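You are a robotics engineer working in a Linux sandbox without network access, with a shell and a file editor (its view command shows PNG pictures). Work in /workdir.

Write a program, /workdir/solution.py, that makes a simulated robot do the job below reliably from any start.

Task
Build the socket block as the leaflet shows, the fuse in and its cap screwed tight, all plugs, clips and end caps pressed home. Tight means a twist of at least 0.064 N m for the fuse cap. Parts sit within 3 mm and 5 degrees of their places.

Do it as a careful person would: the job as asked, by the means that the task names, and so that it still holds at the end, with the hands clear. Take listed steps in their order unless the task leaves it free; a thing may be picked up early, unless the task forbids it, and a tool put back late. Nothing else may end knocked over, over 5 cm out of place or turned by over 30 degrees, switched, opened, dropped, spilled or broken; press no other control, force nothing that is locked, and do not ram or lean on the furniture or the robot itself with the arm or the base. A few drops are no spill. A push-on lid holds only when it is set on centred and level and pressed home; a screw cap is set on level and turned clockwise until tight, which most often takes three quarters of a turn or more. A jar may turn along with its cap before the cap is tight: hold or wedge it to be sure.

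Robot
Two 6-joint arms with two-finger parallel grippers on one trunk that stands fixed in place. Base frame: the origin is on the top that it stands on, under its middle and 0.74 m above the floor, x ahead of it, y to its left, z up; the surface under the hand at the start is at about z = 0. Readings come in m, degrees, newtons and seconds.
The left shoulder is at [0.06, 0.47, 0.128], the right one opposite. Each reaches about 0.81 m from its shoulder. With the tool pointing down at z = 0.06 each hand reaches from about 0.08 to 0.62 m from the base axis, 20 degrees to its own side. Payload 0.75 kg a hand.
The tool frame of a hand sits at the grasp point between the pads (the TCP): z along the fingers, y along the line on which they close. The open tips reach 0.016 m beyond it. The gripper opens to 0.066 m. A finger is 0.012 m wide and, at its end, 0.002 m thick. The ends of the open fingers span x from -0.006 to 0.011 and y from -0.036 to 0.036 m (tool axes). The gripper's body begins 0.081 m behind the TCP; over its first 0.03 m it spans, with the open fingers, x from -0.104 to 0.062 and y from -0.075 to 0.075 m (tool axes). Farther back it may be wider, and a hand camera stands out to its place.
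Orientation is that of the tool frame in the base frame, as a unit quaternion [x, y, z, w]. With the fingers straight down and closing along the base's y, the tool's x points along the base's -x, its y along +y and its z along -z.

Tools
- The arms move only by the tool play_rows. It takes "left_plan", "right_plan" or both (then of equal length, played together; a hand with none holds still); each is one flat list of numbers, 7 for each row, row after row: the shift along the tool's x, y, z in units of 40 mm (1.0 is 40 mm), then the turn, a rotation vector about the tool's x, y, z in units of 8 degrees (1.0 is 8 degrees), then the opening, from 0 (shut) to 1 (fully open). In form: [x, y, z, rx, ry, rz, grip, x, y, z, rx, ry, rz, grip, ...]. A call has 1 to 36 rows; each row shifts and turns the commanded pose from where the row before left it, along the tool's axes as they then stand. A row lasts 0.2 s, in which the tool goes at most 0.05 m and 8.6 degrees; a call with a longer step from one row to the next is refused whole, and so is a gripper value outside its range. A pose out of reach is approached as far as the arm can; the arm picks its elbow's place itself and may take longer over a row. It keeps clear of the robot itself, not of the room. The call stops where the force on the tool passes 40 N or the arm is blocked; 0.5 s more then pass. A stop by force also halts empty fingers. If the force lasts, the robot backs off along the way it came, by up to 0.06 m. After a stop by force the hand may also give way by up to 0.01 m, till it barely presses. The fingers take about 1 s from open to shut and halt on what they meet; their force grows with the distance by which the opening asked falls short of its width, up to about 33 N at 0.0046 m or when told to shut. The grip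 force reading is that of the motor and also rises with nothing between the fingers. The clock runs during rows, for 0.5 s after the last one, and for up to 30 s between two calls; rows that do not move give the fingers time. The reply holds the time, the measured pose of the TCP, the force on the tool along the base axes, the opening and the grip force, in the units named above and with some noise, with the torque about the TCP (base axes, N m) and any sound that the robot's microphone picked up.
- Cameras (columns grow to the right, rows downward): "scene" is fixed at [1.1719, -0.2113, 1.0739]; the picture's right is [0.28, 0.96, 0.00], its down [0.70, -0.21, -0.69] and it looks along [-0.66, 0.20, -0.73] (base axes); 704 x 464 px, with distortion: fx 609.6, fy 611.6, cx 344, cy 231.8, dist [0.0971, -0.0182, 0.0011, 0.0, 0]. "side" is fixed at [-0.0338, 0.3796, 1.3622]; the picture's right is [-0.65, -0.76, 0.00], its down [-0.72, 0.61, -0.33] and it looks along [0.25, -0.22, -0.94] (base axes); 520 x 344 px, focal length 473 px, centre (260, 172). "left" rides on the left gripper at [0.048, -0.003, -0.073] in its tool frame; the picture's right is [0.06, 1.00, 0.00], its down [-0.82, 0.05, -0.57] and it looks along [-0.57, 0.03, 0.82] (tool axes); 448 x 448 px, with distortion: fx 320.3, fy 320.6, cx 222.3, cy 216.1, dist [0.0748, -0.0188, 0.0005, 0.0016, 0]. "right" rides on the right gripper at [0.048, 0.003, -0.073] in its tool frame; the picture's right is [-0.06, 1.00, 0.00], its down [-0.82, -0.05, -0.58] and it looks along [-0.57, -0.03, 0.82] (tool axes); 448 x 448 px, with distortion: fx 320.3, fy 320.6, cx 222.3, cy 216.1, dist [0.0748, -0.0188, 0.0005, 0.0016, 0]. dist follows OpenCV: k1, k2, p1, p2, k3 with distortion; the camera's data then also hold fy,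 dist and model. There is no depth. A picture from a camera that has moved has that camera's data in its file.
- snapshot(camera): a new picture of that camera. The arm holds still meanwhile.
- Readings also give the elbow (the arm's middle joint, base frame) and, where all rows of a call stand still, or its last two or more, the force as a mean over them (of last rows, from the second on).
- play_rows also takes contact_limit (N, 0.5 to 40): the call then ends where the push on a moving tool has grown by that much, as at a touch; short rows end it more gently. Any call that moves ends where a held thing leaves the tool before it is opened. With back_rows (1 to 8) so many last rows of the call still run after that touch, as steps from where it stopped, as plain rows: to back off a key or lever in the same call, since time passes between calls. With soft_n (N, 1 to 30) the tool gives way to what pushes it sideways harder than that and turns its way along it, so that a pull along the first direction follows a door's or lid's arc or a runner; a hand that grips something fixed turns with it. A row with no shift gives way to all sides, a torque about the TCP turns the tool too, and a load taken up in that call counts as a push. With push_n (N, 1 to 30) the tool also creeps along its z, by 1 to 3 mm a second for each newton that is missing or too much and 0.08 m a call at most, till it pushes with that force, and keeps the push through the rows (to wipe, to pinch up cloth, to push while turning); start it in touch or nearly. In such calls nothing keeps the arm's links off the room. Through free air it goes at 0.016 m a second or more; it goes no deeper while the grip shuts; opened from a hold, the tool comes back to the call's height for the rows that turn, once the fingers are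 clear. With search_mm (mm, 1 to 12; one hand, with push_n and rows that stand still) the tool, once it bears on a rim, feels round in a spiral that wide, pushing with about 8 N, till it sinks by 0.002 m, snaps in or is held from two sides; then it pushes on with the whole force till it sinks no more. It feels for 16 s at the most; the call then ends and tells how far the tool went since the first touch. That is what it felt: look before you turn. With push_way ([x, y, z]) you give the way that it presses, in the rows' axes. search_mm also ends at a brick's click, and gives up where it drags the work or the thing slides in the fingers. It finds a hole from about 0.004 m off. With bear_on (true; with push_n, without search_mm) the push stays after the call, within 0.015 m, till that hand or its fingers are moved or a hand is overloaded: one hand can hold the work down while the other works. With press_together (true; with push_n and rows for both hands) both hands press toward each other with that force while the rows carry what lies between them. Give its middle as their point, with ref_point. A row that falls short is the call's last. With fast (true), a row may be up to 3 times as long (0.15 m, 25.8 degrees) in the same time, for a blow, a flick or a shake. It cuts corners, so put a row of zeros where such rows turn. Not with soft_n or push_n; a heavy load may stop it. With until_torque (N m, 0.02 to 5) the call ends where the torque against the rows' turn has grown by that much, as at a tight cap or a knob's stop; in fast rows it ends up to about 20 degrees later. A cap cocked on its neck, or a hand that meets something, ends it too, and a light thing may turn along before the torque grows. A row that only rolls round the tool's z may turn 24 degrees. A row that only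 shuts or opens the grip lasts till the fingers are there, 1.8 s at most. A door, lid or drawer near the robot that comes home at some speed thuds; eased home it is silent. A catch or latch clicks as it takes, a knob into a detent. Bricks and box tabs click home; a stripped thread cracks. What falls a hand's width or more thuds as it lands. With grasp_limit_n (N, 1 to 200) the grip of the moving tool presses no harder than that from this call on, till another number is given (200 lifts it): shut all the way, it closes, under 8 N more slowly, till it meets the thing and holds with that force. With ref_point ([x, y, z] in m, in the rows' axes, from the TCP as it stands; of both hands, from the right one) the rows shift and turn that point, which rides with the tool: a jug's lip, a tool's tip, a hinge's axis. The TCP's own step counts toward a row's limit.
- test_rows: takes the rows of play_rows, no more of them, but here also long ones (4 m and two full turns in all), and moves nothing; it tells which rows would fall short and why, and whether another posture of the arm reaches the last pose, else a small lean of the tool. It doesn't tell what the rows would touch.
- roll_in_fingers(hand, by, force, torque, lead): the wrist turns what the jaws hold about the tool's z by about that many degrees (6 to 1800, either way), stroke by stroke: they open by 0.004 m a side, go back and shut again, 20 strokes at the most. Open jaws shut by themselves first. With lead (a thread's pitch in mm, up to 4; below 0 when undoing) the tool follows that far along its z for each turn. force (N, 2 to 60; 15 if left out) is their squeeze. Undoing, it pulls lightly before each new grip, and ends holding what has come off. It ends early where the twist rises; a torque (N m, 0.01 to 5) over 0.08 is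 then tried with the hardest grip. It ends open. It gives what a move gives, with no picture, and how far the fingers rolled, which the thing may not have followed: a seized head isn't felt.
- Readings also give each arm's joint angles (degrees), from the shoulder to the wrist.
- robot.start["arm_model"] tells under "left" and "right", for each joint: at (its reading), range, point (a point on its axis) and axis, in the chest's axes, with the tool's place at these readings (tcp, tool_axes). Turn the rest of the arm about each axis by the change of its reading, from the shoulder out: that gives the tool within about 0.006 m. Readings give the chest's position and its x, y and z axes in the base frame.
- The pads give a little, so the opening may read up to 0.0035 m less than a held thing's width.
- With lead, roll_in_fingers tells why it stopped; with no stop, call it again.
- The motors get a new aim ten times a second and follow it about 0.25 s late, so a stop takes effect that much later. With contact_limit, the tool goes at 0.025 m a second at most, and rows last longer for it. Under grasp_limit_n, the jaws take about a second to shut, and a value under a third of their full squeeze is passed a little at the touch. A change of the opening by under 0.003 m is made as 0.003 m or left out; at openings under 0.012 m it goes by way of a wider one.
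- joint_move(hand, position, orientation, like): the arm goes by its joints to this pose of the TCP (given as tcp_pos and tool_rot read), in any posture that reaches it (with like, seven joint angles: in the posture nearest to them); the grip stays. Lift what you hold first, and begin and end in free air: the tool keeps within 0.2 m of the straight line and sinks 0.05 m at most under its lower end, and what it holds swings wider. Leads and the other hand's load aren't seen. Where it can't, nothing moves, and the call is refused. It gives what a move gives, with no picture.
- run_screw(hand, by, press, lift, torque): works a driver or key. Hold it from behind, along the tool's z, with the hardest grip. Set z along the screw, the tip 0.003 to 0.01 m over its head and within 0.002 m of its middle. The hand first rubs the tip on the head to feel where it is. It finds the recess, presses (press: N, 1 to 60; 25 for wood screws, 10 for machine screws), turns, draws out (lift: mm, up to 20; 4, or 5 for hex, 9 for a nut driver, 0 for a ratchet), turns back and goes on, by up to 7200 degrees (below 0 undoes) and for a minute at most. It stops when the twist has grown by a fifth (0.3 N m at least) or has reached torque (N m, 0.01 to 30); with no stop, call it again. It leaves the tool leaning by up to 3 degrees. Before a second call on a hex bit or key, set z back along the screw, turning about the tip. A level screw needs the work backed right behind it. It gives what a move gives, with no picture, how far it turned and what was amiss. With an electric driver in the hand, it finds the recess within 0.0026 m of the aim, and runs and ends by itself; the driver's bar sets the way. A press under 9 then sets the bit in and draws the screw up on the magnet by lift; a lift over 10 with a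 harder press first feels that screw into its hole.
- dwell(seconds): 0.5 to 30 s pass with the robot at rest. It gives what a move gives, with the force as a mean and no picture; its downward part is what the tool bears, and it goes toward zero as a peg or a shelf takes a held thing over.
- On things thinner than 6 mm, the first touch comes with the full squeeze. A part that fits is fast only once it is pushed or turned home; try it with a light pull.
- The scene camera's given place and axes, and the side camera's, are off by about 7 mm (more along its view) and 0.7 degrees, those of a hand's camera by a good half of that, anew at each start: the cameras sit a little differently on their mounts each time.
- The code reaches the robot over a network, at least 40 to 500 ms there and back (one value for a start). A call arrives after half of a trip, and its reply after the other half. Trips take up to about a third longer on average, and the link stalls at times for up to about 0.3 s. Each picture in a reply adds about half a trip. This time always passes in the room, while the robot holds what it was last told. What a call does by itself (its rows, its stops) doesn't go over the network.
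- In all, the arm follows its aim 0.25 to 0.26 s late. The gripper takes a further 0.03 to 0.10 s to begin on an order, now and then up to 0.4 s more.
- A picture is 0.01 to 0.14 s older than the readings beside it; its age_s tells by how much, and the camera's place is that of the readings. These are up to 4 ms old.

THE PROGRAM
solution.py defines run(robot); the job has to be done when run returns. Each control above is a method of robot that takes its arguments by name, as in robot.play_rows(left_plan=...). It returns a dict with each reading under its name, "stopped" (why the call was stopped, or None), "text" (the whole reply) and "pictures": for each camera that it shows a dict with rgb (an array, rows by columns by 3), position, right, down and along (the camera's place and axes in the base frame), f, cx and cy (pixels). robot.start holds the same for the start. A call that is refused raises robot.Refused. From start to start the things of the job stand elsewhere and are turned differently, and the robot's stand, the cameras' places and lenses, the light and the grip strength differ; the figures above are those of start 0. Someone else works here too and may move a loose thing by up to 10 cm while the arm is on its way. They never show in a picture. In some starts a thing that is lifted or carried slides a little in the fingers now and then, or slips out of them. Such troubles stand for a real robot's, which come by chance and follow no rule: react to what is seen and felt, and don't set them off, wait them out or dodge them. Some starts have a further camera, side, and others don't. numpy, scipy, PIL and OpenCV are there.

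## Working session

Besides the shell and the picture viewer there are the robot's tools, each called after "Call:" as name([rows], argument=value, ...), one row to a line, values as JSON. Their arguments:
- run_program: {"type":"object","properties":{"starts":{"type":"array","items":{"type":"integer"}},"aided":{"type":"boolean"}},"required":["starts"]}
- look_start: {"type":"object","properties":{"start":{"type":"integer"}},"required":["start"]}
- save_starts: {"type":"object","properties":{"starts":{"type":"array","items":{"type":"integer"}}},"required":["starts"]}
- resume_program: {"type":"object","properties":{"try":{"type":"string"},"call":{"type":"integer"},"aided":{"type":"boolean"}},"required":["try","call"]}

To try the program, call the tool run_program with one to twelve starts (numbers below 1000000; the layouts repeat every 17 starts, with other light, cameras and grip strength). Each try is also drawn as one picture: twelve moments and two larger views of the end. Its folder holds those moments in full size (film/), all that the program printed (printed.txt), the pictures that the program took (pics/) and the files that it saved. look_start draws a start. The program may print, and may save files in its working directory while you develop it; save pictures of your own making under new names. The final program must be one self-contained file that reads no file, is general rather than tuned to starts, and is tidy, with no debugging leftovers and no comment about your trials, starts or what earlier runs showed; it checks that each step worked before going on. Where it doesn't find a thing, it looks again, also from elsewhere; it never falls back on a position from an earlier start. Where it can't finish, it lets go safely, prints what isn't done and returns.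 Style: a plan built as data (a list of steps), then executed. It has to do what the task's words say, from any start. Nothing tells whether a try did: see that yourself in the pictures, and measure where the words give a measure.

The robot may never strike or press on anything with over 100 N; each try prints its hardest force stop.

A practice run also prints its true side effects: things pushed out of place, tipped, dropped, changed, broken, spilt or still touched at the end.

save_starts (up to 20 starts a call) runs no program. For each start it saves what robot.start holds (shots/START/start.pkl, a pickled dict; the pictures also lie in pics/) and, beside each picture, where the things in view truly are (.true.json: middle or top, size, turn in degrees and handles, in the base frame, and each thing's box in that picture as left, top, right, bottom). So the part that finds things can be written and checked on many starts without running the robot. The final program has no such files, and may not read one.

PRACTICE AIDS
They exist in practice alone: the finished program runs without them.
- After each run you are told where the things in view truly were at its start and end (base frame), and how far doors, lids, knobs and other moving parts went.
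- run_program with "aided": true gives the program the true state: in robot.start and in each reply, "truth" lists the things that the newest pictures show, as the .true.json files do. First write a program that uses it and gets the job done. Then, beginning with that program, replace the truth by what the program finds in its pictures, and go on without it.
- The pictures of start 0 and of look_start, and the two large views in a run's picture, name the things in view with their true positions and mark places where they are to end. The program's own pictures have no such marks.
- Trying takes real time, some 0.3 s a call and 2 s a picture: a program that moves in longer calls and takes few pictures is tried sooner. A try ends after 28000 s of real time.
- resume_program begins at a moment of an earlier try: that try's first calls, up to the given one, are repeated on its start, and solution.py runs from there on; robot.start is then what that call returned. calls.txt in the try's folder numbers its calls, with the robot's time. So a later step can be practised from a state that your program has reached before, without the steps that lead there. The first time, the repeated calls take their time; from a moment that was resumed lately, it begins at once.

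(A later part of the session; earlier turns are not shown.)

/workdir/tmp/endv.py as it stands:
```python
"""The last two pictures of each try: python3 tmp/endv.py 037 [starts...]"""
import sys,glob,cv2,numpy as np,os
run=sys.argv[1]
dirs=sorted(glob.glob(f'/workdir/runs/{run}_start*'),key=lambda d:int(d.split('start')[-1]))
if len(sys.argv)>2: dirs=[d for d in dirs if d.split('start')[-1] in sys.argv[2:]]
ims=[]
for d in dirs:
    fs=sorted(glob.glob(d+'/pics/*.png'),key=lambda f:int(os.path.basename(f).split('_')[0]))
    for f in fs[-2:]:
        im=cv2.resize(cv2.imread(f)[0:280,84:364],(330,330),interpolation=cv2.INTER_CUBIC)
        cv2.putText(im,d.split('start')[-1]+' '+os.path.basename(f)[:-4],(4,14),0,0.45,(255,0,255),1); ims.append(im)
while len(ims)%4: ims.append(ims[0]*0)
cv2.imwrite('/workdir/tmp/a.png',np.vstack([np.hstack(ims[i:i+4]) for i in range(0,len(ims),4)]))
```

View /workdir/tmp/a.png

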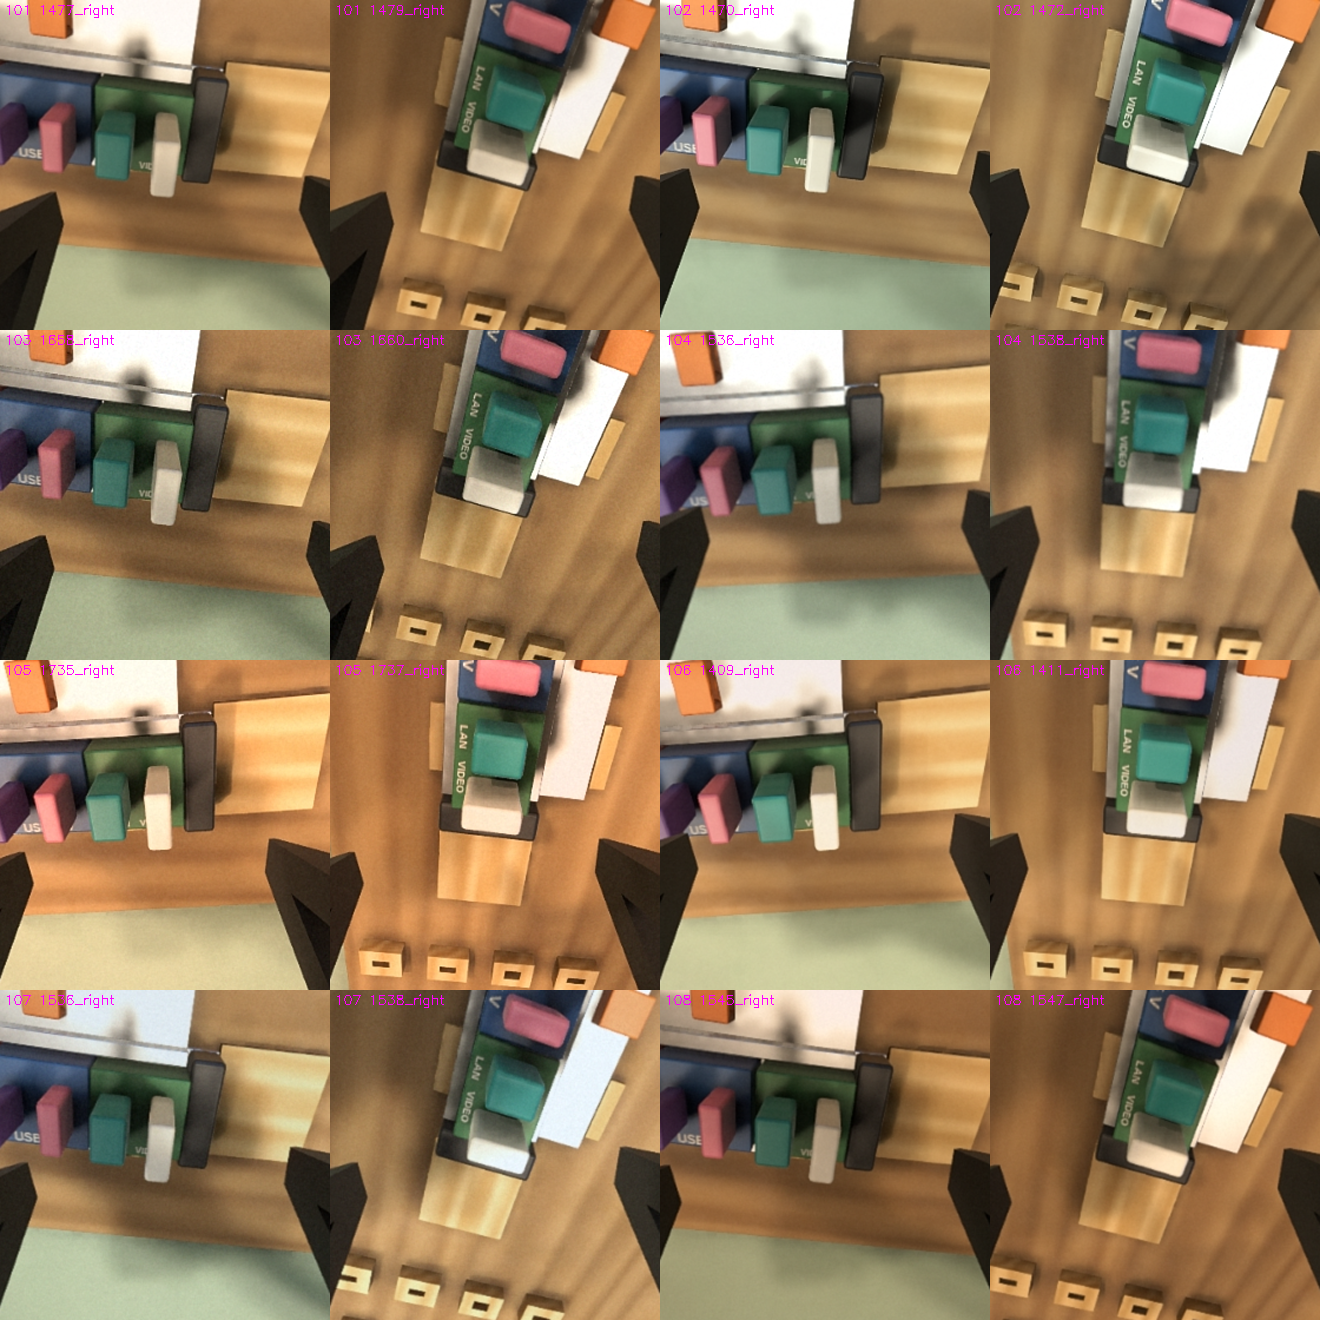

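Call:
run_program(starts=[109,110,111,112,113,114,115,116])

```text
start 109: the program ran to its end; ended at 2462 s after 1295 calls; force stops 0; side effects: none; picture: runs/038_start109/film.png
truly, at the start (base frame, m): switch module middle [0.449, -0.059, 0.033], turned -33.0 degrees; white outlet module middle [0.47, 0.185, 0.03], turned -90.0 degrees; grey outlet module middle [0.438, -0.17, 0.03], turned 39.0 degrees; red outlet module middle [0.492, 0.021, 0.03], turned -7.0 degrees; charger module middle [0.371, -0.259, 0.03], turned -21.0 degrees; data module middle [0.489, 0.105, 0.03], turned 54.0 degrees; fuse middle [0.375, -0.39, 0.028], turned -90.0 degrees; end cap middle [0.259, 0.25, 0.033], turned -90.0 degrees; end cap middle [0.307, 0.228, 0.019], turned 176.0 degrees; fuse cap middle [0.549, -0.374, 0.01], turned 87.0 degrees; cord clip middle [0.23, -0.355, 0.019], turned 101.0 degrees; cord clip middle [0.364, -0.428, 0.019], turned -76.0 degrees; outlet tester middle [0.148, 0.266, 0.016], turned -20.0 degrees; plug timer middle [0.475, 0.262, 0.03], turned 57.0 degrees; phone charger middle [0.441, 0.418, 0.019], turned 174.0 degrees; memory stick middle [0.24, -0.315, 0.042], turned 0.0 degrees
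truly, at the end (base frame, m): switch module middle [0.314, 0.112, 0.041], turned -91.0 degrees; white outlet module middle [0.314, 0.061, 0.038], turned -90.0 degrees; grey outlet module middle [0.313, 0.011, 0.038], turned -90.0 degrees; red outlet module middle [0.313, -0.04, 0.038], turned -90.0 degrees; charger module middle [0.313, -0.09, 0.038], turned -90.0 degrees; data module middle [0.313, -0.14, 0.038], turned -90.0 degrees; end cap middle [0.314, 0.146, 0.031], turned -90.0 degrees; end cap middle [0.314, -0.174, 0.031], turned -90.0 degrees; fuse cap middle [0.314, 0.102, 0.068], turned -106.0 degrees; cord clip middle [0.361, -0.089, 0.025], turned 90.0 degrees; cord clip middle [0.361, 0.061, 0.025], turned 90.0 degrees; outlet tester middle [0.314, 0.061, 0.069], turned 0.0 degrees; plug timer middle [0.313, 0.011, 0.067], turned 0.0 degrees; phone charger middle [0.313, -0.04, 0.067], turned 0.0 degrees; memory stick middle [0.313, -0.078, 0.074], turned 0.0 degrees; card reader middle [0.313, -0.102, 0.071], turned 0.0 degrees
The socket block is built.

start 110: the program ran to its end; ended at 2810 s after 1371 calls; force stops 0; side effects: none; picture: runs/038_start110/film.png
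truly, at the start (base frame, m): switch module middle [0.47, -0.055, 0.033], turned -90.0 degrees; white outlet module middle [0.338, 0.393, 0.03], turned 86.0 degrees; grey outlet module middle [0.47, -0.135, 0.03], turned -90.0 degrees; red outlet module middle [0.47, 0.025, 0.03], turned -90.0 degrees; charger module middle [0.427, -0.216, 0.03], turned 179.0 degrees; data module middle [0.47, 0.105, 0.03], turned -90.0 degrees; fuse middle [0.375, -0.39, 0.028], turned -90.0 degrees; end cap middle [0.177, 0.244, 0.014], turned -180.0 degrees; end cap middle [0.37, 0.21, 0.019], turned -95.0 degrees; fuse cap middle [0.44, -0.413, 0.02], turned 165.0 degrees; cord clip middle [0.205, -0.403, 0.019], turned 178.0 degrees; cord clip middle [0.341, -0.363, 0.019], turned -124.0 degrees; outlet tester middle [0.196, 0.349, 0.024], turned -140.0 degrees; plug timer middle [0.391, 0.466, 0.029], turned 103.0 degrees; phone charger middle [0.539, 0.286, 0.022], turned 136.0 degrees; memory stick middle [0.24, -0.315, 0.042], turned 0.0 degrees
truly, at the end (base frame, m): switch module middle [0.314, 0.11, 0.041], turned -91.0 degrees; white outlet module middle [0.314, 0.06, 0.038], turned -90.0 degrees; grey outlet module middle [0.314, 0.009, 0.038], turned -90.0 degrees; red outlet module middle [0.314, -0.041, 0.038], turned -90.0 degrees; charger module middle [0.314, -0.091, 0.038], turned -90.0 degrees; data module middle [0.314, -0.141, 0.038], turned -90.0 degrees; end cap middle [0.314, -0.175, 0.03], turned -90.0 degrees; end cap middle [0.314, 0.145, 0.031], turned 90.0 degrees; fuse cap middle [0.314, 0.1, 0.068], turned 4.0 degrees; cord clip middle [0.361, -0.09, 0.025], turned 90.0 degrees; cord clip middle [0.361, 0.06, 0.025], turned 90.0 degrees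; outlet tester middle [0.314, 0.06, 0.07], turned 0.0 degrees; plug timer middle [0.314, 0.009, 0.067], turned 0.0 degrees; phone charger middle [0.314, -0.041, 0.068], turned 0.0 degrees; memory stick middle [0.314, -0.079, 0.074], turned 1.0 degrees; card reader middle [0.313, -0.103, 0.071], turned 1.0 degrees
The socket block is built.

start 111: the program ran to its end; ended at 2824 s after 1564 calls; force stops 0; side effects: none; picture: runs/038_start111/film.png
truly, at the start (base frame, m): switch module middle [0.45, 0.002, 0.033], turned -151.0 degrees; white outlet module middle [0.448, 0.47, 0.027], turned 145.0 degrees; grey outlet module middle [0.47, -0.085, 0.03], turned -90.0 degrees; red outlet module middle [0.47, 0.075, 0.03], turned -90.0 degrees; charger module middle [0.467, -0.229, 0.03], turned -153.0 degrees; data module middle [0.425, 0.175, 0.03], turned 144.0 degrees; fuse middle [0.375, -0.34, 0.028], turned -90.0 degrees; end cap middle [0.241, 0.331, 0.022], turned 94.0 degrees; end cap middle [0.428, 0.269, 0.019], turned -174.0 degrees; fuse cap middle [0.471, -0.309, 0.02], turned -66.0 degrees; cord clip middle [0.188, -0.354, 0.011], turned -160.0 degrees; cord clip middle [0.305, -0.396, 0.015], turned -80.0 degrees; outlet tester middle [0.15, 0.3, 0.016], turned -91.0 degrees; plug timer middle [0.382, 0.348, 0.03], turned -3.0 degrees; phone charger middle [0.527, 0.382, 0.025], turned -150.0 degrees; memory stick middle [0.24, -0.265, 0.042], turned 0.0 degrees
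truly, at the end (base frame, m): switch module middle [0.314, 0.162, 0.041], turned -90.0 degrees; white outlet module middle [0.314, 0.113, 0.038], turned -90.0 degrees; grey outlet module middle [0.314, 0.063, 0.038], turned -90.0 degrees; red outlet module middle [0.314, 0.013, 0.038], turned -90.0 degrees; charger module middle [0.314, -0.039, 0.038], turned -90.0 degrees; data module middle [0.314, -0.09, 0.038], turned -91.0 degrees; end cap middle [0.314, -0.124, 0.031], turned 90.0 degrees; end cap middle [0.314, 0.196, 0.031], turned 90.0 degrees; fuse cap middle [0.314, 0.152, 0.068], turned -22.0 degrees; cord clip middle [0.361, -0.039, 0.025], turned -90.0 degrees; cord clip middle [0.361, 0.111, 0.025], turned 90.0 degrees; outlet tester middle [0.314, 0.113, 0.069], turned 0.0 degrees; plug timer middle [0.314, 0.063, 0.067], turned 0.0 degrees; phone charger middle [0.314, 0.013, 0.067], turned 0.0 degrees; memory stick middle [0.313, -0.027, 0.074], turned -1.0 degrees; card reader middle [0.313, -0.051, 0.071], turned 0.0 degrees
The socket block is built.

start 112: the program ran to its end; ended at 2731 s after 1479 calls; force stops 0; side effects: none; picture: runs/038_start112/film.png
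truly, at the start (base frame, m): switch module middle [0.45, -0.018, 0.033], turned 139.0 degrees; white outlet module middle [0.395, 0.466, 0.028], turned 45.0 degrees; grey outlet module middle [0.488, -0.095, 0.03], turned 172.0 degrees; red outlet module middle [0.47, 0.075, 0.03], turned -90.0 degrees; charger module middle [0.464, -0.225, 0.03], turned 157.0 degrees; data module middle [0.47, 0.155, 0.03], turned -90.0 degrees; fuse middle [0.375, -0.34, 0.028], turned -90.0 degrees; end cap middle [0.26, 0.3, 0.033], turned -90.0 degrees; end cap middle [0.352, 0.258, 0.019], turned 72.0 degrees; fuse cap middle [0.446, -0.295, 0.02], turned 92.0 degrees; cord clip middle [0.174, -0.285, 0.009], turned -113.0 degrees; cord clip middle [0.321, -0.374, 0.019], turned -75.0 degrees; outlet tester middle [0.173, 0.308, 0.016], turned 93.0 degrees; plug timer middle [0.434, 0.28, 0.03], turned 75.0 degrees; phone charger middle [0.325, 0.484, 0.015], turned -75.0 degrees; memory stick middle [0.24, -0.265, 0.042], turned 0.0 degrees
truly, at the end (base frame, m): switch module middle [0.314, 0.162, 0.041], turned -90.0 degrees; white outlet module middle [0.314, 0.112, 0.038], turned -90.0 degrees; grey outlet module middle [0.314, 0.062, 0.038], turned -90.0 degrees; red outlet module middle [0.314, 0.013, 0.038], turned -90.0 degrees; charger module middle [0.314, -0.041, 0.038], turned -90.0 degrees; data module middle [0.314, -0.091, 0.038], turned -90.0 degrees; end cap middle [0.314, 0.196, 0.031], turned -90.0 degrees; end cap middle [0.314, -0.125, 0.031], turned 90.0 degrees; fuse cap middle [0.314, 0.152, 0.068], turned 19.0 degrees; cord clip middle [0.361, -0.04, 0.025], turned 90.0 degrees; cord clip middle [0.361, 0.11, 0.025], turned 90.0 degrees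; outlet tester middle [0.314, 0.112, 0.069], turned 0.0 degrees; plug timer middle [0.314, 0.062, 0.067], turned 0.0 degrees; phone charger middle [0.314, 0.013, 0.067], turned 0.0 degrees; memory stick middle [0.314, -0.029, 0.074], turned 0.0 degrees; card reader middle [0.314, -0.053, 0.071], turned 0.0 degrees
The socket block is built.

start 113: the program ran to its end; ended at 2574 s after 1408 calls; force stops 0; side effects: none; picture: runs/038_start113/film.png
truly, at the start (base frame, m): switch module middle [0.396, -0.2, 0.033], turned -1.0 degrees; white outlet module middle [0.469, 0.256, 0.03], turned 90.0 degrees; grey outlet module middle [0.443, -0.083, 0.03], turned -40.0 degrees; red outlet module middle [0.419, 0.065, 0.03], turned -90.0 degrees; charger module middle [0.493, -0.17, 0.03], turned -93.0 degrees; data module middle [0.47, 0.155, 0.03], turned -90.0 degrees; fuse middle [0.375, -0.34, 0.028], turned -90.0 degrees; end cap middle [0.248, 0.343, 0.019], turned 94.0 degrees; end cap middle [0.355, 0.3, 0.033], turned -90.0 degrees; fuse cap middle [0.492, -0.237, 0.02], turned -80.0 degrees; cord clip middle [0.242, -0.397, 0.009], turned 164.0 degrees; cord clip middle [0.333, -0.378, 0.019], turned -121.0 degrees; outlet tester middle [0.178, 0.36, 0.016], turned 10.0 degrees; plug timer middle [0.393, 0.426, 0.031], turned -168.0 degrees; phone charger middle [0.468, 0.406, 0.025], turned -169.0 degrees; memory stick middle [0.24, -0.265, 0.042], turned 0.0 degrees
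truly, at the end (base frame, m): switch module middle [0.314, 0.163, 0.041], turned -90.0 degrees; white outlet module middle [0.313, 0.113, 0.038], turned -90.0 degrees; grey outlet module middle [0.313, 0.062, 0.038], turned -90.0 degrees; red outlet module middle [0.313, 0.012, 0.038], turned -90.0 degrees; charger module middle [0.313, -0.038, 0.038], turned -90.0 degrees; data module middle [0.313, -0.09, 0.038], turned -90.0 degrees; end cap middle [0.314, -0.124, 0.031], turned -90.0 degrees; end cap middle [0.314, 0.197, 0.031], turned -90.0 degrees; fuse cap middle [0.314, 0.153, 0.068], turned 64.0 degrees; cord clip middle [0.361, -0.039, 0.025], turned -90.0 degrees; cord clip middle [0.361, 0.111, 0.025], turned 90.0 degrees; outlet tester middle [0.313, 0.113, 0.069], turned 0.0 degrees; plug timer middle [0.313, 0.063, 0.067], turned 0.0 degrees; phone charger middle [0.313, 0.012, 0.067], turned 0.0 degrees; memory stick middle [0.313, -0.026, 0.074], turned 0.0 degrees; card reader middle [0.313, -0.05, 0.071], turned 180.0 degrees
The socket block is built.

start 114: the program ran to its end; ended at 2781 s after 1444 calls; force stops 0; side effects: none; picture: runs/038_start114/film.png
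truly, at the start (base frame, m): switch module middle [0.491, 0.004, 0.033], turned 96.0 degrees; white outlet module middle [0.411, 0.33, 0.03], turned -118.0 degrees; grey outlet module middle [0.422, -0.07, 0.03], turned 164.0 degrees; red outlet module middle [0.47, 0.075, 0.03], turned -90.0 degrees; charger module middle [0.41, -0.206, 0.03], turned -50.0 degrees; data module middle [0.428, 0.202, 0.03], turned 173.0 degrees; fuse middle [0.375, -0.34, 0.028], turned -90.0 degrees; end cap middle [0.284, 0.332, 0.022], turned 75.0 degrees; end cap middle [0.524, 0.29, 0.019], turned 2.0 degrees; fuse cap middle [0.551, -0.275, 0.01], turned -99.0 degrees; cord clip middle [0.23, -0.394, 0.012], turned -90.0 degrees; cord clip middle [0.404, -0.312, 0.019], turned 129.0 degrees; outlet tester middle [0.188, 0.373, 0.019], turned -86.0 degrees; plug timer middle [0.343, 0.447, 0.03], turned 157.0 degrees; phone charger middle [0.417, 0.488, 0.017], turned 11.0 degrees; memory stick middle [0.24, -0.265, 0.042], turned 0.0 degrees
truly, at the end (base frame, m): switch module middle [0.314, 0.161, 0.041], turned -91.0 degrees; white outlet module middle [0.313, 0.111, 0.038], turned -90.0 degrees; grey outlet module middle [0.314, 0.061, 0.038], turned -90.0 degrees; red outlet module middle [0.314, 0.011, 0.038], turned -90.0 degrees; charger module middle [0.314, -0.039, 0.038], turned -90.0 degrees; data module middle [0.314, -0.09, 0.038], turned -90.0 degrees; end cap middle [0.314, 0.196, 0.031], turned 90.0 degrees; end cap middle [0.314, -0.124, 0.031], turned -90.0 degrees; fuse cap middle [0.314, 0.151, 0.068], turned 47.0 degrees; cord clip middle [0.361, 0.111, 0.025], turned 91.0 degrees; cord clip middle [0.361, -0.039, 0.025], turned 90.0 degrees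; outlet tester middle [0.313, 0.111, 0.069], turned 0.0 degrees; plug timer middle [0.314, 0.061, 0.067], turned 0.0 degrees; phone charger middle [0.314, 0.011, 0.068], turned 0.0 degrees; memory stick middle [0.314, -0.027, 0.074], turned 0.0 degrees; card reader middle [0.314, -0.051, 0.071], turned 0.0 degrees
The socket block is built.

start 115: the program ran to its end; ended at 2983 s after 1568 calls; force stops 0; side effects: none; picture: runs/038_start115/film.png
truly, at the start (base frame, m): switch module middle [0.45, 0.049, 0.033], turned 20.0 degrees; white outlet module middle [0.496, 0.31, 0.03], turned -85.0 degrees; grey outlet module middle [0.497, -0.031, 0.03], turned 13.0 degrees; red outlet module middle [0.47, 0.125, 0.03], turned -90.0 degrees; charger module middle [0.429, -0.119, 0.03], turned 22.0 degrees; data module middle [0.47, 0.205, 0.03], turned -90.0 degrees; fuse middle [0.375, -0.29, 0.028], turned -90.0 degrees; end cap middle [0.218, 0.342, 0.021], turned -180.0 degrees; end cap middle [0.386, 0.303, 0.019], turned -105.0 degrees; fuse cap middle [0.474, -0.207, 0.02], turned 66.0 degrees; cord clip middle [0.278, -0.349, 0.009], turned -86.0 degrees; cord clip middle [0.346, -0.274, 0.019], turned 56.0 degrees; outlet tester middle [0.214, 0.408, 0.026], turned -10.0 degrees; plug timer middle [0.376, 0.392, 0.032], turned 7.0 degrees; phone charger middle [0.505, 0.393, 0.025], turned -166.0 degrees; memory stick middle [0.24, -0.215, 0.042], turned 0.0 degrees
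truly, at the end (base frame, m): switch module middle [0.315, 0.211, 0.041], turned -90.0 degrees; white outlet module middle [0.314, 0.161, 0.038], turned -90.0 degrees; grey outlet module middle [0.314, 0.111, 0.038], turned -90.0 degrees; red outlet module middle [0.314, 0.061, 0.038], turned -90.0 degrees; charger module middle [0.314, 0.008, 0.038], turned -90.0 degrees; data module middle [0.313, -0.042, 0.038], turned -90.0 degrees; end cap middle [0.314, -0.076, 0.031], turned -90.0 degrees; end cap middle [0.315, 0.244, 0.031], turned 90.0 degrees; fuse cap middle [0.315, 0.201, 0.068], turned 45.0 degrees; cord clip middle [0.362, 0.159, 0.025], turned 90.0 degrees; cord clip middle [0.361, 0.009, 0.025], turned 90.0 degrees; outlet tester middle [0.314, 0.161, 0.069], turned 0.0 degrees; plug timer middle [0.314, 0.111, 0.067], turned 0.0 degrees; phone charger middle [0.314, 0.061, 0.067], turned 0.0 degrees; memory stick middle [0.314, 0.02, 0.074], turned 179.0 degrees; card reader middle [0.313, -0.004, 0.071], turned -180.0 degrees
The socket block is built.

start 116: the program ran to its end; ended at 2713 s after 1500 calls; force stops 0; side effects: none; picture: runs/038_start116/film.png
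truly, at the start (base frame, m): switch module middle [0.47, -0.005, 0.033], turned -90.0 degrees; white outlet module middle [0.494, 0.32, 0.03], turned -15.0 degrees; grey outlet module middle [0.45, -0.078, 0.03], turned -143.0 degrees; red outlet module middle [0.47, 0.075, 0.03], turned -90.0 degrees; charger module middle [0.47, -0.165, 0.03], turned -90.0 degrees; data module middle [0.47, 0.155, 0.03], turned -90.0 degrees; fuse middle [0.375, -0.34, 0.028], turned -90.0 degrees; end cap middle [0.225, 0.347, 0.019], turned -161.0 degrees; end cap middle [0.458, 0.233, 0.019], turned -136.0 degrees; fuse cap middle [0.501, -0.273, 0.02], turned -167.0 degrees; cord clip middle [0.19, -0.25, 0.009], turned -8.0 degrees; cord clip middle [0.339, -0.298, 0.019], turned -88.0 degrees; outlet tester middle [0.142, 0.304, 0.016], turned 145.0 degrees; plug timer middle [0.424, 0.334, 0.03], turned -147.0 degrees; phone charger middle [0.321, 0.478, 0.018], turned 10.0 degrees; memory stick middle [0.24, -0.265, 0.042], turned 0.0 degrees
truly, at the end (base frame, m): switch module middle [0.314, 0.161, 0.041], turned -90.0 degrees; white outlet module middle [0.314, 0.111, 0.038], turned -90.0 degrees; grey outlet module middle [0.314, 0.061, 0.038], turned -90.0 degrees; red outlet module middle [0.314, 0.011, 0.038], turned -90.0 degrees; charger module middle [0.314, -0.041, 0.038], turned -90.0 degrees; data module middle [0.314, -0.092, 0.038], turned -90.0 degrees; end cap middle [0.314, -0.126, 0.031], turned 90.0 degrees; end cap middle [0.314, 0.195, 0.031], turned 90.0 degrees; fuse cap middle [0.314, 0.151, 0.068], turned -4.0 degrees; cord clip middle [0.361, -0.04, 0.025], turned -90.0 degrees; cord clip middle [0.361, 0.11, 0.025], turned 90.0 degrees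; outlet tester middle [0.314, 0.111, 0.07], turned 0.0 degrees; plug timer middle [0.314, 0.061, 0.067], turned 0.0 degrees; phone charger middle [0.314, 0.011, 0.067], turned 0.0 degrees; memory stick middle [0.314, -0.029, 0.074], turned 0.0 degrees; card reader middle [0.314, -0.053, 0.071], turned -180.0 degrees
The socket block is built.
```

```bash
cd /workdir; python3 tmp/endv.py 038; cut -d' ' -f4- runs/03[78]_*/calls.txt | sort | uniq -c | sort -rn | head
```

```text
  17695 play_rows
   4755 snapshot
   1005 joint_move
```

View /workdir/tmp/a.png

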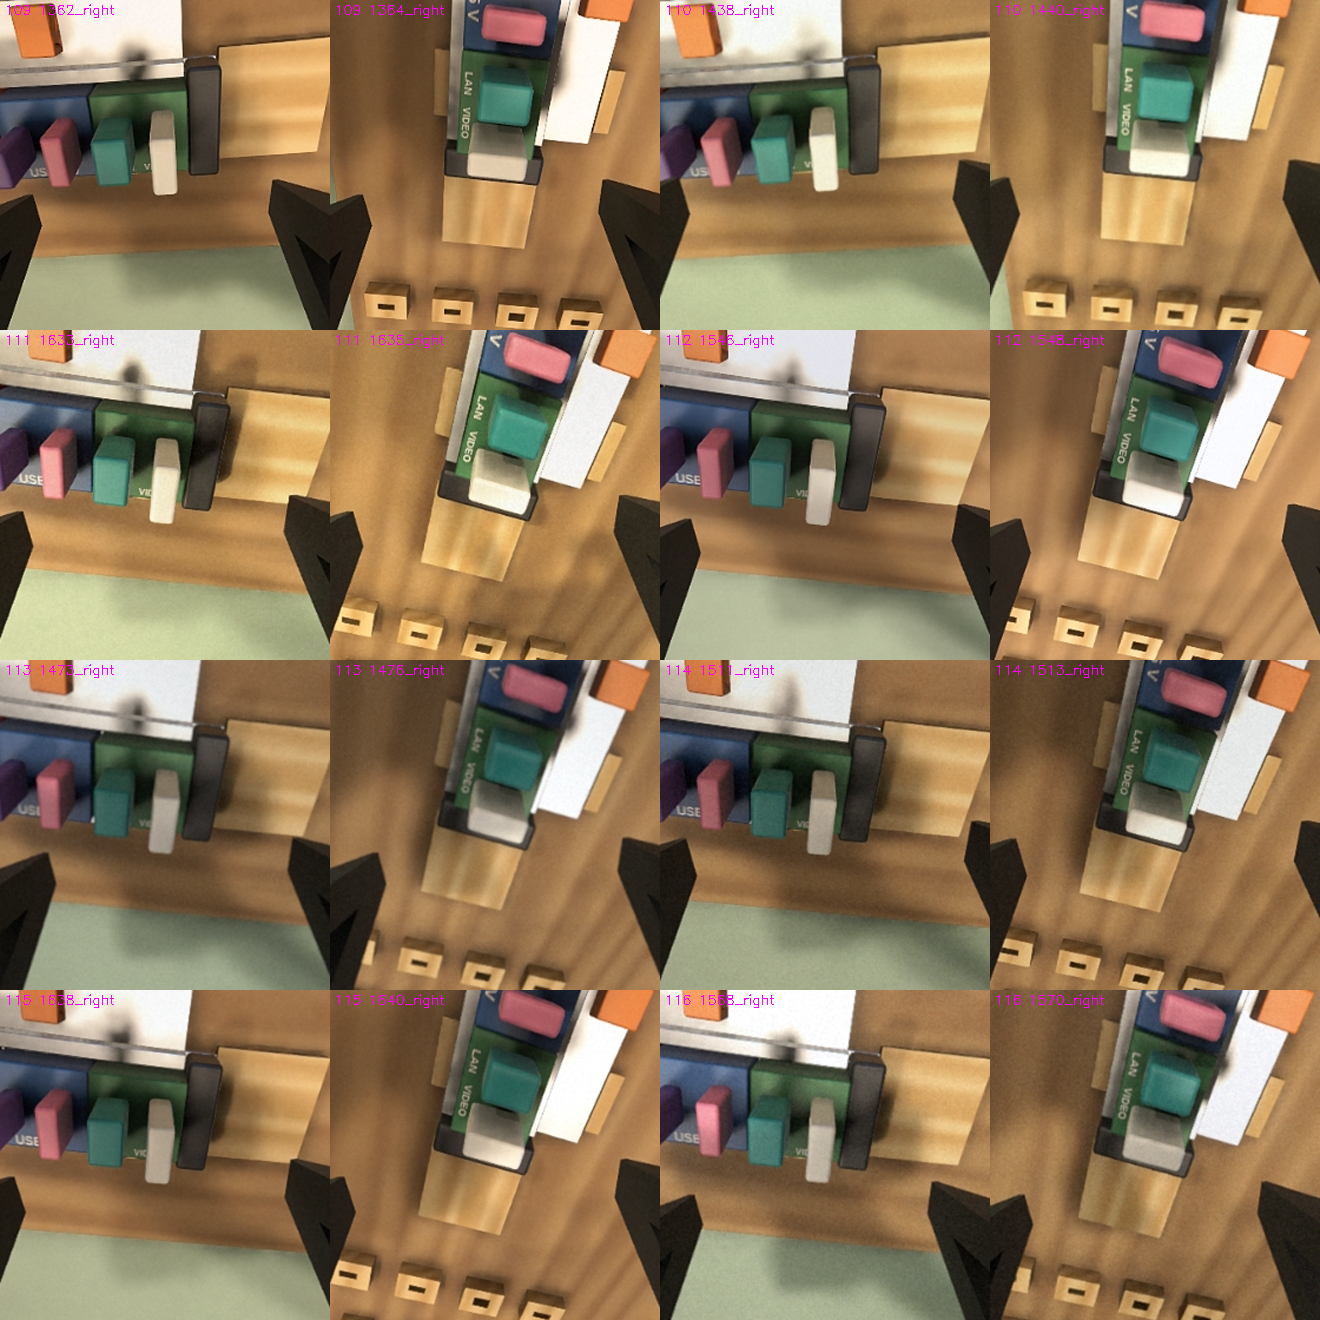

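```bash
cd /workdir; grep -n "log(" src/k_job.py | head -40; for s in 93 96; do grep -a -n "twist\|stroke\|turn " runs/036_start$s/log.txt | tail -45 | cut -c1-140; echo; done
```

```text
132:        log("measure", part.name, gap(found.T, part.T), f"edges {found.share:.2f}/{found.expected:.0f}", "at", (inv(self.rail) @ found.T)[:3, 3], f"{heading(found.T[:3, 0]):.1f}", "rail", gap(self.rail, np.eye(4))[[0, 1, 5]])
157:        log("RESULT", part.name, part.fast, self.error(step)[3])
166:            log("missing", [part.name for part in self.parts if part.T is None])
196:            log("  hover", MISSES[best], gap(arm.tool, shift(z=depth) @ T))
200:                log("  feel", force, error, arm.reply[arm.hand + "_ft_force"])
223:            log("  push", round(force), gap(arm.tool, T), felt, relief[:2], f"bend {q[2]:.0f}")
250:        log("tamp", part.name, arm.hand, gap(arm.tool, tools[k]))
263:        log("pressed again", part.name, error, gap(arm.load, goal))
274:        log("pressed", part.name, dict(arm.sounds - heard), gap(arm.load, goal))
277:            log("seen", gap(arm.load, nearest(part.kind, self.home(step), arm.load)))
315:                log("  sink", force, error)
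346:            log("  twist", round(twist, 2), gap(arm.load, home)[:3])
371:        log("set on", gap(arm.load, goal))
404:        log("direct", cost, arm.hand)
423:        log("  slide to", round(y, 1), round(x, 1), force, gap(arm.tool, self.on_rail(arm, x, y, 0, yaw)), arm.reply[arm.hand + "_ft_force"])
441:        log("regrasp", found, gap(inv(pinched(part.kind, inv(found.T) @ arm.tool)), inv(part.grasp)), f"width {arm.width:.1f}", "rail", gap(self.rail, np.eye(4))[[0, 1, 5]], f"bend {arm.q[2]:.0f}")
456:            log("  on pad", round(x, 1), gap(arm.tool, self.on_rail(arm, x, MOUTH, 0, yaw)))
520:                log("TROUBLE", repr(caught), "" if isinstance(caught, Trouble) else __import__("traceback").format_exc())
534:                log("MEND", step.part, trusted, dict(ear.sounds))
559:        log("=== step", k - 1, step.part, "t", job.arms[0].reply["time"])
561:        log("saved", save(job, f"s{k - 1}"), dict(job.arms[0].sounds))
563:            log("FAILED", step.part, trouble)
360:[750]   twist -0.02 [-0.92 -0.11  2.52]
361:[751]   twist 0.05 [-0.88 -0.17  2.61]
362:[752]   twist 0.06 [-0.62 -0.31  2.52]
363:[753]   twist 0.06 [-0.61 -0.02  2.21]
364:[754]   twist 0.07 [-0.42  0.12  2.12]
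365:[755]   twist 0.06 [-0.16 -0.26  2.23]
366:[756]   twist 0.1 [-0.31  0.71  2.22]
367:[757]   twist 0.07 [0.16 0.2  2.12]
368:[758]   twist 0.04 [-0.02  0.12  2.1 ]
369:[759]   twist -0.01 [ 0.02 -0.03  1.82]
370:[769]   twist -0.04 [-0.35  0.25  2.04]
371:[770]   twist -0.0 [-0.58  0.35  1.92]
372:[771]   twist -0.01 [-0.38  0.44  1.81]
373:[772]   twist -0.01 [-0.62  0.43  1.82]
374:[773]   twist -0.01 [-0.59  0.29  1.62]
375:[774]   twist 0.04 [-0.11 -0.49  1.51]
376:[775]   twist 0.02 [-0.34 -0.25  1.53]
377:[776]   twist 0.01 [-0.68 -0.08  1.53]
378:[777]   twist 0.02 [-0.68  0.01  1.33]
379:[778]   twist 0.02 [-0.39  0.07  1.44]
380:[779]   twist 0.08 [-0.3  -0.03  1.32]
381:[780]   twist 0.0 [-0.01 -0.16  1.33]
382:[781]   twist 0.07 [ 0.05 -0.11  1.13]
383:[782]   twist 0.05 [-0.25  0.22  1.13]
384:[783]   twist 0.1 [-0.15 -0.02  1.03]
385:[793]   twist -0.02 [0.02 0.38 0.52]
386:[794]   twist -0.01 [-0.19  0.72  0.81]
387:[795]   twist 0.02 [-0.31  0.48  0.53]
388:[796]   twist 0.01 [-0.32  0.35  0.52]
389:[797]   twist 0.07 [-0.19  0.1   0.42]
390:[798]   twist 0.04 [-0.26  0.36  0.52]
391:[799]   twist 0.05 [-0.74  0.24  0.23]
392:[800]   twist 0.05 [-0.48  0.34  0.03]
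393:[801]   twist 0.02 [-0.7   0.65  0.33]
394:[802]   twist -0.0 [-0.77  0.74  0.02]
395:[803]   twist 0.01 [-0.58  0.82 -0.08]
396:[804]   twist 0.04 [-0.35  0.11 -0.08]
397:[805]   twist 0.03 [-0.07 -0.33 -0.08]
398:[806]   twist -0.01 [ 0.05 -0.01 -0.28]
399:[807]   twist 0.01 [ 0.27 -0.23 -0.29]
400:[816]   twist 0.02 [-0.23 -0.18 -0.09]
401:[817]   twist 0.05 [-0.37 -0.27 -0.08]
402:[818]   twist 0.17 [-0.7  -0.05 -0.17]
403:[819]   twist 0.25 [-0.68 -0.07 -0.27]
404:[820]   twist 0.27 [-0.46  0.14 -0.28]

334:[708]   twist 0.07 [-0.21 -0.05  2.3 ]
335:[709]   twist 0.04 [-0.29  0.14  2.01]
336:[710]   twist 0.08 [-0.24  0.31  2.01]
337:[711]   twist 0.07 [-0.02  0.44  1.91]
338:[712]   twist 0.06 [0.32 0.82 1.82]
339:[713]   twist -0.02 [0.47 0.72 1.82]
340:[721]   twist 0.1 [0.8  0.23 1.63]
341:[722]   twist 0.0 [0.77 0.43 1.53]
342:[723]   twist -0.03 [0.72 0.3  1.43]
343:[724]   twist -0.01 [ 0.6  -0.05  1.53]
344:[725]   twist 0.03 [0.12 0.03 1.53]
345:[726]   twist 0.08 [-0.09 -0.08  1.34]
346:[727]   twist 0.08 [-0.03 -0.06  1.34]
347:[728]   twist 0.08 [-0.39  0.1   1.14]
348:[729]   twist 0.01 [-0.49 -0.11  1.13]
349:[730]   twist 0.07 [-0.52  0.06  1.13]
350:[731]   twist 0.03 [-0.46 -0.01  0.93]
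351:[732]   twist 0.09 [-0.41  0.26  0.83]
352:[733]   twist 0.1 [-0.33  0.35  1.02]
353:[734]   twist 0.07 [-0.06  0.29  0.92]
354:[735]   twist 0.09 [0.57 0.47 1.02]
355:[743]   twist 0.0 [-0.12 -0.11  1.2 ]
356:[744]   twist -0.02 [ 0.38 -0.64  0.98]
357:[745]   twist 0.02 [-0.1  -0.65  0.98]
358:[746]   twist 0.03 [-0.5  -0.41  0.98]
359:[747]   twist 0.04 [-0.53 -0.11  0.79]
360:[748]   twist 0.02 [-0.59  0.03  0.79]
361:[749]   twist 0.01 [-0.85  0.62  0.69]
362:[750]   twist 0.03 [-0.48  0.5   0.39]
363:[751]   twist 0.05 [-0.49  0.68  0.29]
364:[752]   twist 0.02 [-0.13  0.99  0.4 ]
365:[753]   twist 0.0 [0.34 0.78 0.49]
366:[754]   twist 0.05 [0.32 0.9  0.31]
367:[755]   twist 0.03 [0.54 0.67 0.2 ]
368:[756]   twist 0.07 [0.9  0.48 0.1 ]
369:[757]   twist 0.08 [ 1.17 -0.02  0.01]
370:[765]   twist 0.05 [ 0.51 -0.35 -0.07]
371:[766]   twist -0.01 [ 0.28 -0.6  -0.21]
372:[767]   twist 0.07 [ 0.15 -0.59 -0.28]
373:[768]   twist 0.06 [-0.27 -0.48 -0.39]
374:[769]   twist 0.12 [-0.4  -0.31 -0.69]
375:[770]   twist 0.26 [ 0.08 -0.62 -0.59]
376:[771]   twist 0.25 [-0.02 -0.57 -0.59]
377:[772]   twist 0.1 [-0.53 -0.04 -0.19]
378:[773]   twist 0.29 [-0.02 -0.7  -0.39]
```

```bash
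cd /workdir; python3 - <<'E'
import glob,re,numpy as np
for d in sorted(glob.glob('runs/03[56]_start*'),key=lambda d:int(d.split('start')[-1])):
    t=open(d+'/log.txt',errors='ignore').read()
    tw=[float(x) for x in re.findall(r'twist (-?[\d.]+)',t)]
    free=np.array(tw[-40:-6])
    print(d.split('start')[-1],len(tw),'free median %.3f'%np.median(free),'last',tw[-4:],'rise %.2f'%(max(tw[-4:])-np.median(free)), 'slips',len(re.findall('slipped out',t)),'thuds',len(re.findall('thud',t)))
E
```

```text
85 56 free median 0.030 last [0.04, 0.14, 0.21, 0.21] rise 0.18 slips 0 thuds 0
86 57 free median 0.040 last [0.12, 0.39, 0.3, 0.25] rise 0.35 slips 0 thuds 0
87 56 free median 0.020 last [0.04, 0.18, 0.16, 0.37] rise 0.35 slips 0 thuds 0
88 83 free median 0.030 last [0.17, 0.13, 0.24, 0.2] rise 0.21 slips 3 thuds 0
89 56 free median 0.050 last [0.07, 0.14, 0.18, 0.28] rise 0.23 slips 2 thuds 1
90 56 free median 0.040 last [0.04, 0.17, 0.15, 0.17] rise 0.13 slips 0 thuds 0
91 77 free median 0.050 last [0.07, 0.32, 0.31, 0.21] rise 0.27 slips 0 thuds 0
92 57 free median 0.040 last [0.13, 0.18, 0.27, 0.35] rise 0.31 slips 1 thuds 0
93 56 free median 0.020 last [0.05, 0.17, 0.25, 0.27] rise 0.25 slips 0 thuds 0
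94 61 free median 0.040 last [0.08, 0.19, 0.21, 0.29] rise 0.25 slips 0 thuds 0
95 57 free median 0.040 last [0.12, 0.15, 0.14, 0.36] rise 0.32 slips 0 thuds 0
96 60 free median 0.030 last [0.26, 0.25, 0.1, 0.29] rise 0.26 slips 0 thuds 0
97 56 free median 0.050 last [0.06, 0.15, 0.17, 0.29] rise 0.24 slips 0 thuds 0
98 57 free median 0.060 last [0.08, 0.3, 0.32, 0.36] rise 0.30 slips 0 thuds 0
99 61 free median 0.030 last [0.12, 0.17, 0.16, 0.35] rise 0.32 slips 0 thuds 0
100 56 free median 0.040 last [0.12, 0.22, 0.22, 0.28] rise 0.24 slips 2 thuds 0
```

```bash
cd /workdir; cp solution.py old/final_solution_037.py; cat > solution.py <<'E'
def run(robot):
    r = robot.joint_move(hand="left", position=[0.30, 0.20, 0.20], orientation=[0, 1, 0, 0])
    r = robot.snapshot(camera="left")
    for t in r.get("truth", []):
        print(str(t)[:170])
E
```

```text
(no output)
```

Call:
resume_program(try="037_start103", call=1590, aided=true)

```text
start 103: the program ran to its end; ended at 2950 s after 2 calls; force stops 0; side effects: none; picture: runs/039_start103/film.png
truly, at the start (base frame, m): switch module middle [0.471, -0.047, 0.033], turned 99.0 degrees; white outlet module middle [0.485, 0.313, 0.03], turned -178.0 degrees; grey outlet module middle [0.484, -0.167, 0.03], turned -25.0 degrees; red outlet module middle [0.47, 0.075, 0.03], turned -90.0 degrees; charger module middle [0.408, -0.218, 0.03], turned 12.0 degrees; data module middle [0.443, 0.157, 0.03], turned -116.0 degrees; fuse middle [0.375, -0.34, 0.028], turned -90.0 degrees; end cap middle [0.174, 0.323, 0.013], turned 154.0 degrees; end cap middle [0.364, 0.248, 0.019], turned -111.0 degrees; fuse cap middle [0.479, -0.327, 0.02], turned -59.0 degrees; cord clip middle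 [0.177, -0.383, 0.009], turned 128.0 degrees; cord clip middle [0.372, -0.311, 0.019], turned -59.0 degrees; outlet tester middle [0.283, 0.349, 0.026], turned -78.0 degrees; plug timer middle [0.386, 0.36, 0.03], turned -13.0 degrees; phone charger middle [0.479, 0.443, 0.025], turned -69.0 degrees; memory stick middle [0.24, -0.265, 0.042], turned 0.0 degrees
truly, at the end (base frame, m): switch module middle [0.314, 0.161, 0.041], turned -90.0 degrees; white outlet module middle [0.313, 0.111, 0.038], turned -90.0 degrees; grey outlet module middle [0.313, 0.061, 0.038], turned -90.0 degrees; red outlet module middle [0.313, 0.011, 0.038], turned -90.0 degrees; charger module middle [0.313, -0.039, 0.038], turned -90.0 degrees; data module middle [0.313, -0.09, 0.038], turned -90.0 degrees; fuse middle [0.314, 0.151, 0.058], turned -54.0 degrees; end cap middle [0.314, -0.124, 0.031], turned -90.0 degrees; end cap middle [0.314, 0.196, 0.031], turned 90.0 degrees; fuse cap middle [0.314, 0.151, 0.068], turned 157.0 degrees; cord clip middle [0.361, -0.039, 0.025], turned -90.0 degrees; cord clip middle [0.361, 0.111, 0.025], turned -90.0 degrees; outlet tester middle [0.313, 0.111, 0.069], turned 0.0 degrees; plug timer middle [0.313, 0.061, 0.067], turned 0.0 degrees; phone charger middle [0.313, 0.012, 0.067], turned 0.0 degrees; memory stick middle [0.313, -0.027, 0.074], turned 179.0 degrees
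{'name': 'switch module', 'centre': [0.314, 0.161, 0.041], 'size': [0.05, 0.05, 0.045], 'yaw': -90.0, 'tilt': 0, 'foot_top_z': [0.018, 0.063]}
{'name': 'white outlet module', 'centre': [0.313, 0.111, 0.038], 'size': [0.05, 0.05, 0.04], 'yaw': -90.0, 'tilt': 0, 'foot_top_z': [0.018, 0.058]}
{'name': 'grey outlet module', 'centre': [0.313, 0.061, 0.038], 'size': [0.05, 0.05, 0.04], 'yaw': -90.0, 'tilt': 0, 'foot_top_z': [0.018, 0.058]}
{'name': 'red outlet module', 'centre': [0.313, 0.011, 0.038], 'size': [0.05, 0.05, 0.04], 'yaw': -90.0, 'tilt': 0, 'foot_top_z': [0.018, 0.058]}
{'name': 'charger module', 'centre': [0.313, -0.039, 0.038], 'size': [0.05, 0.05, 0.04], 'yaw': -90.0, 'tilt': 0, 'foot_top_z': [0.018, 0.058]}
{'name': 'data module', 'centre': [0.313, -0.09, 0.038], 'size': [0.05, 0.05, 0.04], 'yaw': -90.0, 'tilt': 0, 'foot_top_z': [0.018, 0.058]}
{'name': 'fuse', 'centre': [0.314, 0.151, 0.058], 'size': [0.006, 0.006, 0.032], 'yaw': -54.0, 'tilt': 180, 'foot_top_z': [0.042, 0.074]}
{'name': 'end cap', 'centre': [0.314, -0.124, 0.031], 'size': [0.018, 0.058, 0.039], 'yaw': -90.0, 'tilt': 0, 'foot_top_z': [0.011, 0.05]}
{'name': 'end cap', 'centre': [0.314, 0.196, 0.031], 'size': [0.018, 0.058, 0.039], 'yaw': 90.0, 'tilt': 0, 'foot_top_z': [0.011, 0.05]}
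{'name': 'fuse cap', 'centre': [0.314, 0.151, 0.068], 'size': [0.021, 0.021, 0.019], 'yaw': 157.0, 'tilt': 0, 'foot_top_z': [0.058, 0.077]}
{'name': 'cord clip', 'centre': [0.361, -0.039, 0.025], 'size': [0.018, 0.022, 0.027], 'yaw': -90.0, 'tilt': 0, 'foot_top_z': [0.011, 0.038]}
{'name': 'cord clip', 'centre': [0.361, 0.111, 0.025], 'size': [0.018, 0.022, 0.027], 'yaw': -90.0, 'tilt': 0, 'foot_top_z': [0.011, 0.038]}
{'name': 'outlet tester', 'centre': [0.313, 0.111, 0.069], 'size': [0.036, 0.032, 0.062], 'yaw': 0.0, 'tilt': 0, 'foot_top_z': [0.038, 0.1]}
{'name': 'plug timer', 'centre': [0.313, 0.061, 0.067], 'size': [0.042, 0.04, 0.058], 'yaw': 0.0, 'tilt': 0, 'foot_top_z': [0.038, 0.096]}
{'name': 'phone charger', 'centre': [0.313, 0.012, 0.067], 'size': [0.032, 0.03, 0.058], 'yaw': 0.0, 'tilt': 0, 'foot_top_z': [0.038, 0.097]}
{'name': 'memory stick', 'centre': [0.313, -0.027, 0.074], 'size': [0.018, 0.009, 0.049], 'yaw': 179.0, 'tilt': 0, 'foot_top_z': [0.05, 0.099]}
```

```bash
cd /workdir; cp old/final_solution_037.py solution.py; cmp solution.py runs/038_start116/solution.py && cmp solution.py runs/037_start101/solution.py && echo "restored: identical to the tested file"; ls runs | tail -2; ls runs/039*/pics
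```

```text
restored: identical to the tested file
038_start116
039_start103
1664_left.json
1664_left.png
```

```bash
cd /workdir; cmp solution.py runs/038_start116/solution.py && python3 -m py_compile solution.py && wc -l solution.py && tail -12 solution.py
```

```text
2889 solution.py


def run(robot):
    job = Job(robot)
    for k, step in enumerate(PLAN):
        trouble = job.perform(step) or job.mend(PLAN[:k + 1])
        if trouble:
            job.clear()
            print(f"Stopped because {trouble}. Not done:", ", ".join(f"{left.action} {left.part}" for left in PLAN[k:]))
            return
    job.clear()
    print("The socket block is built.")
```

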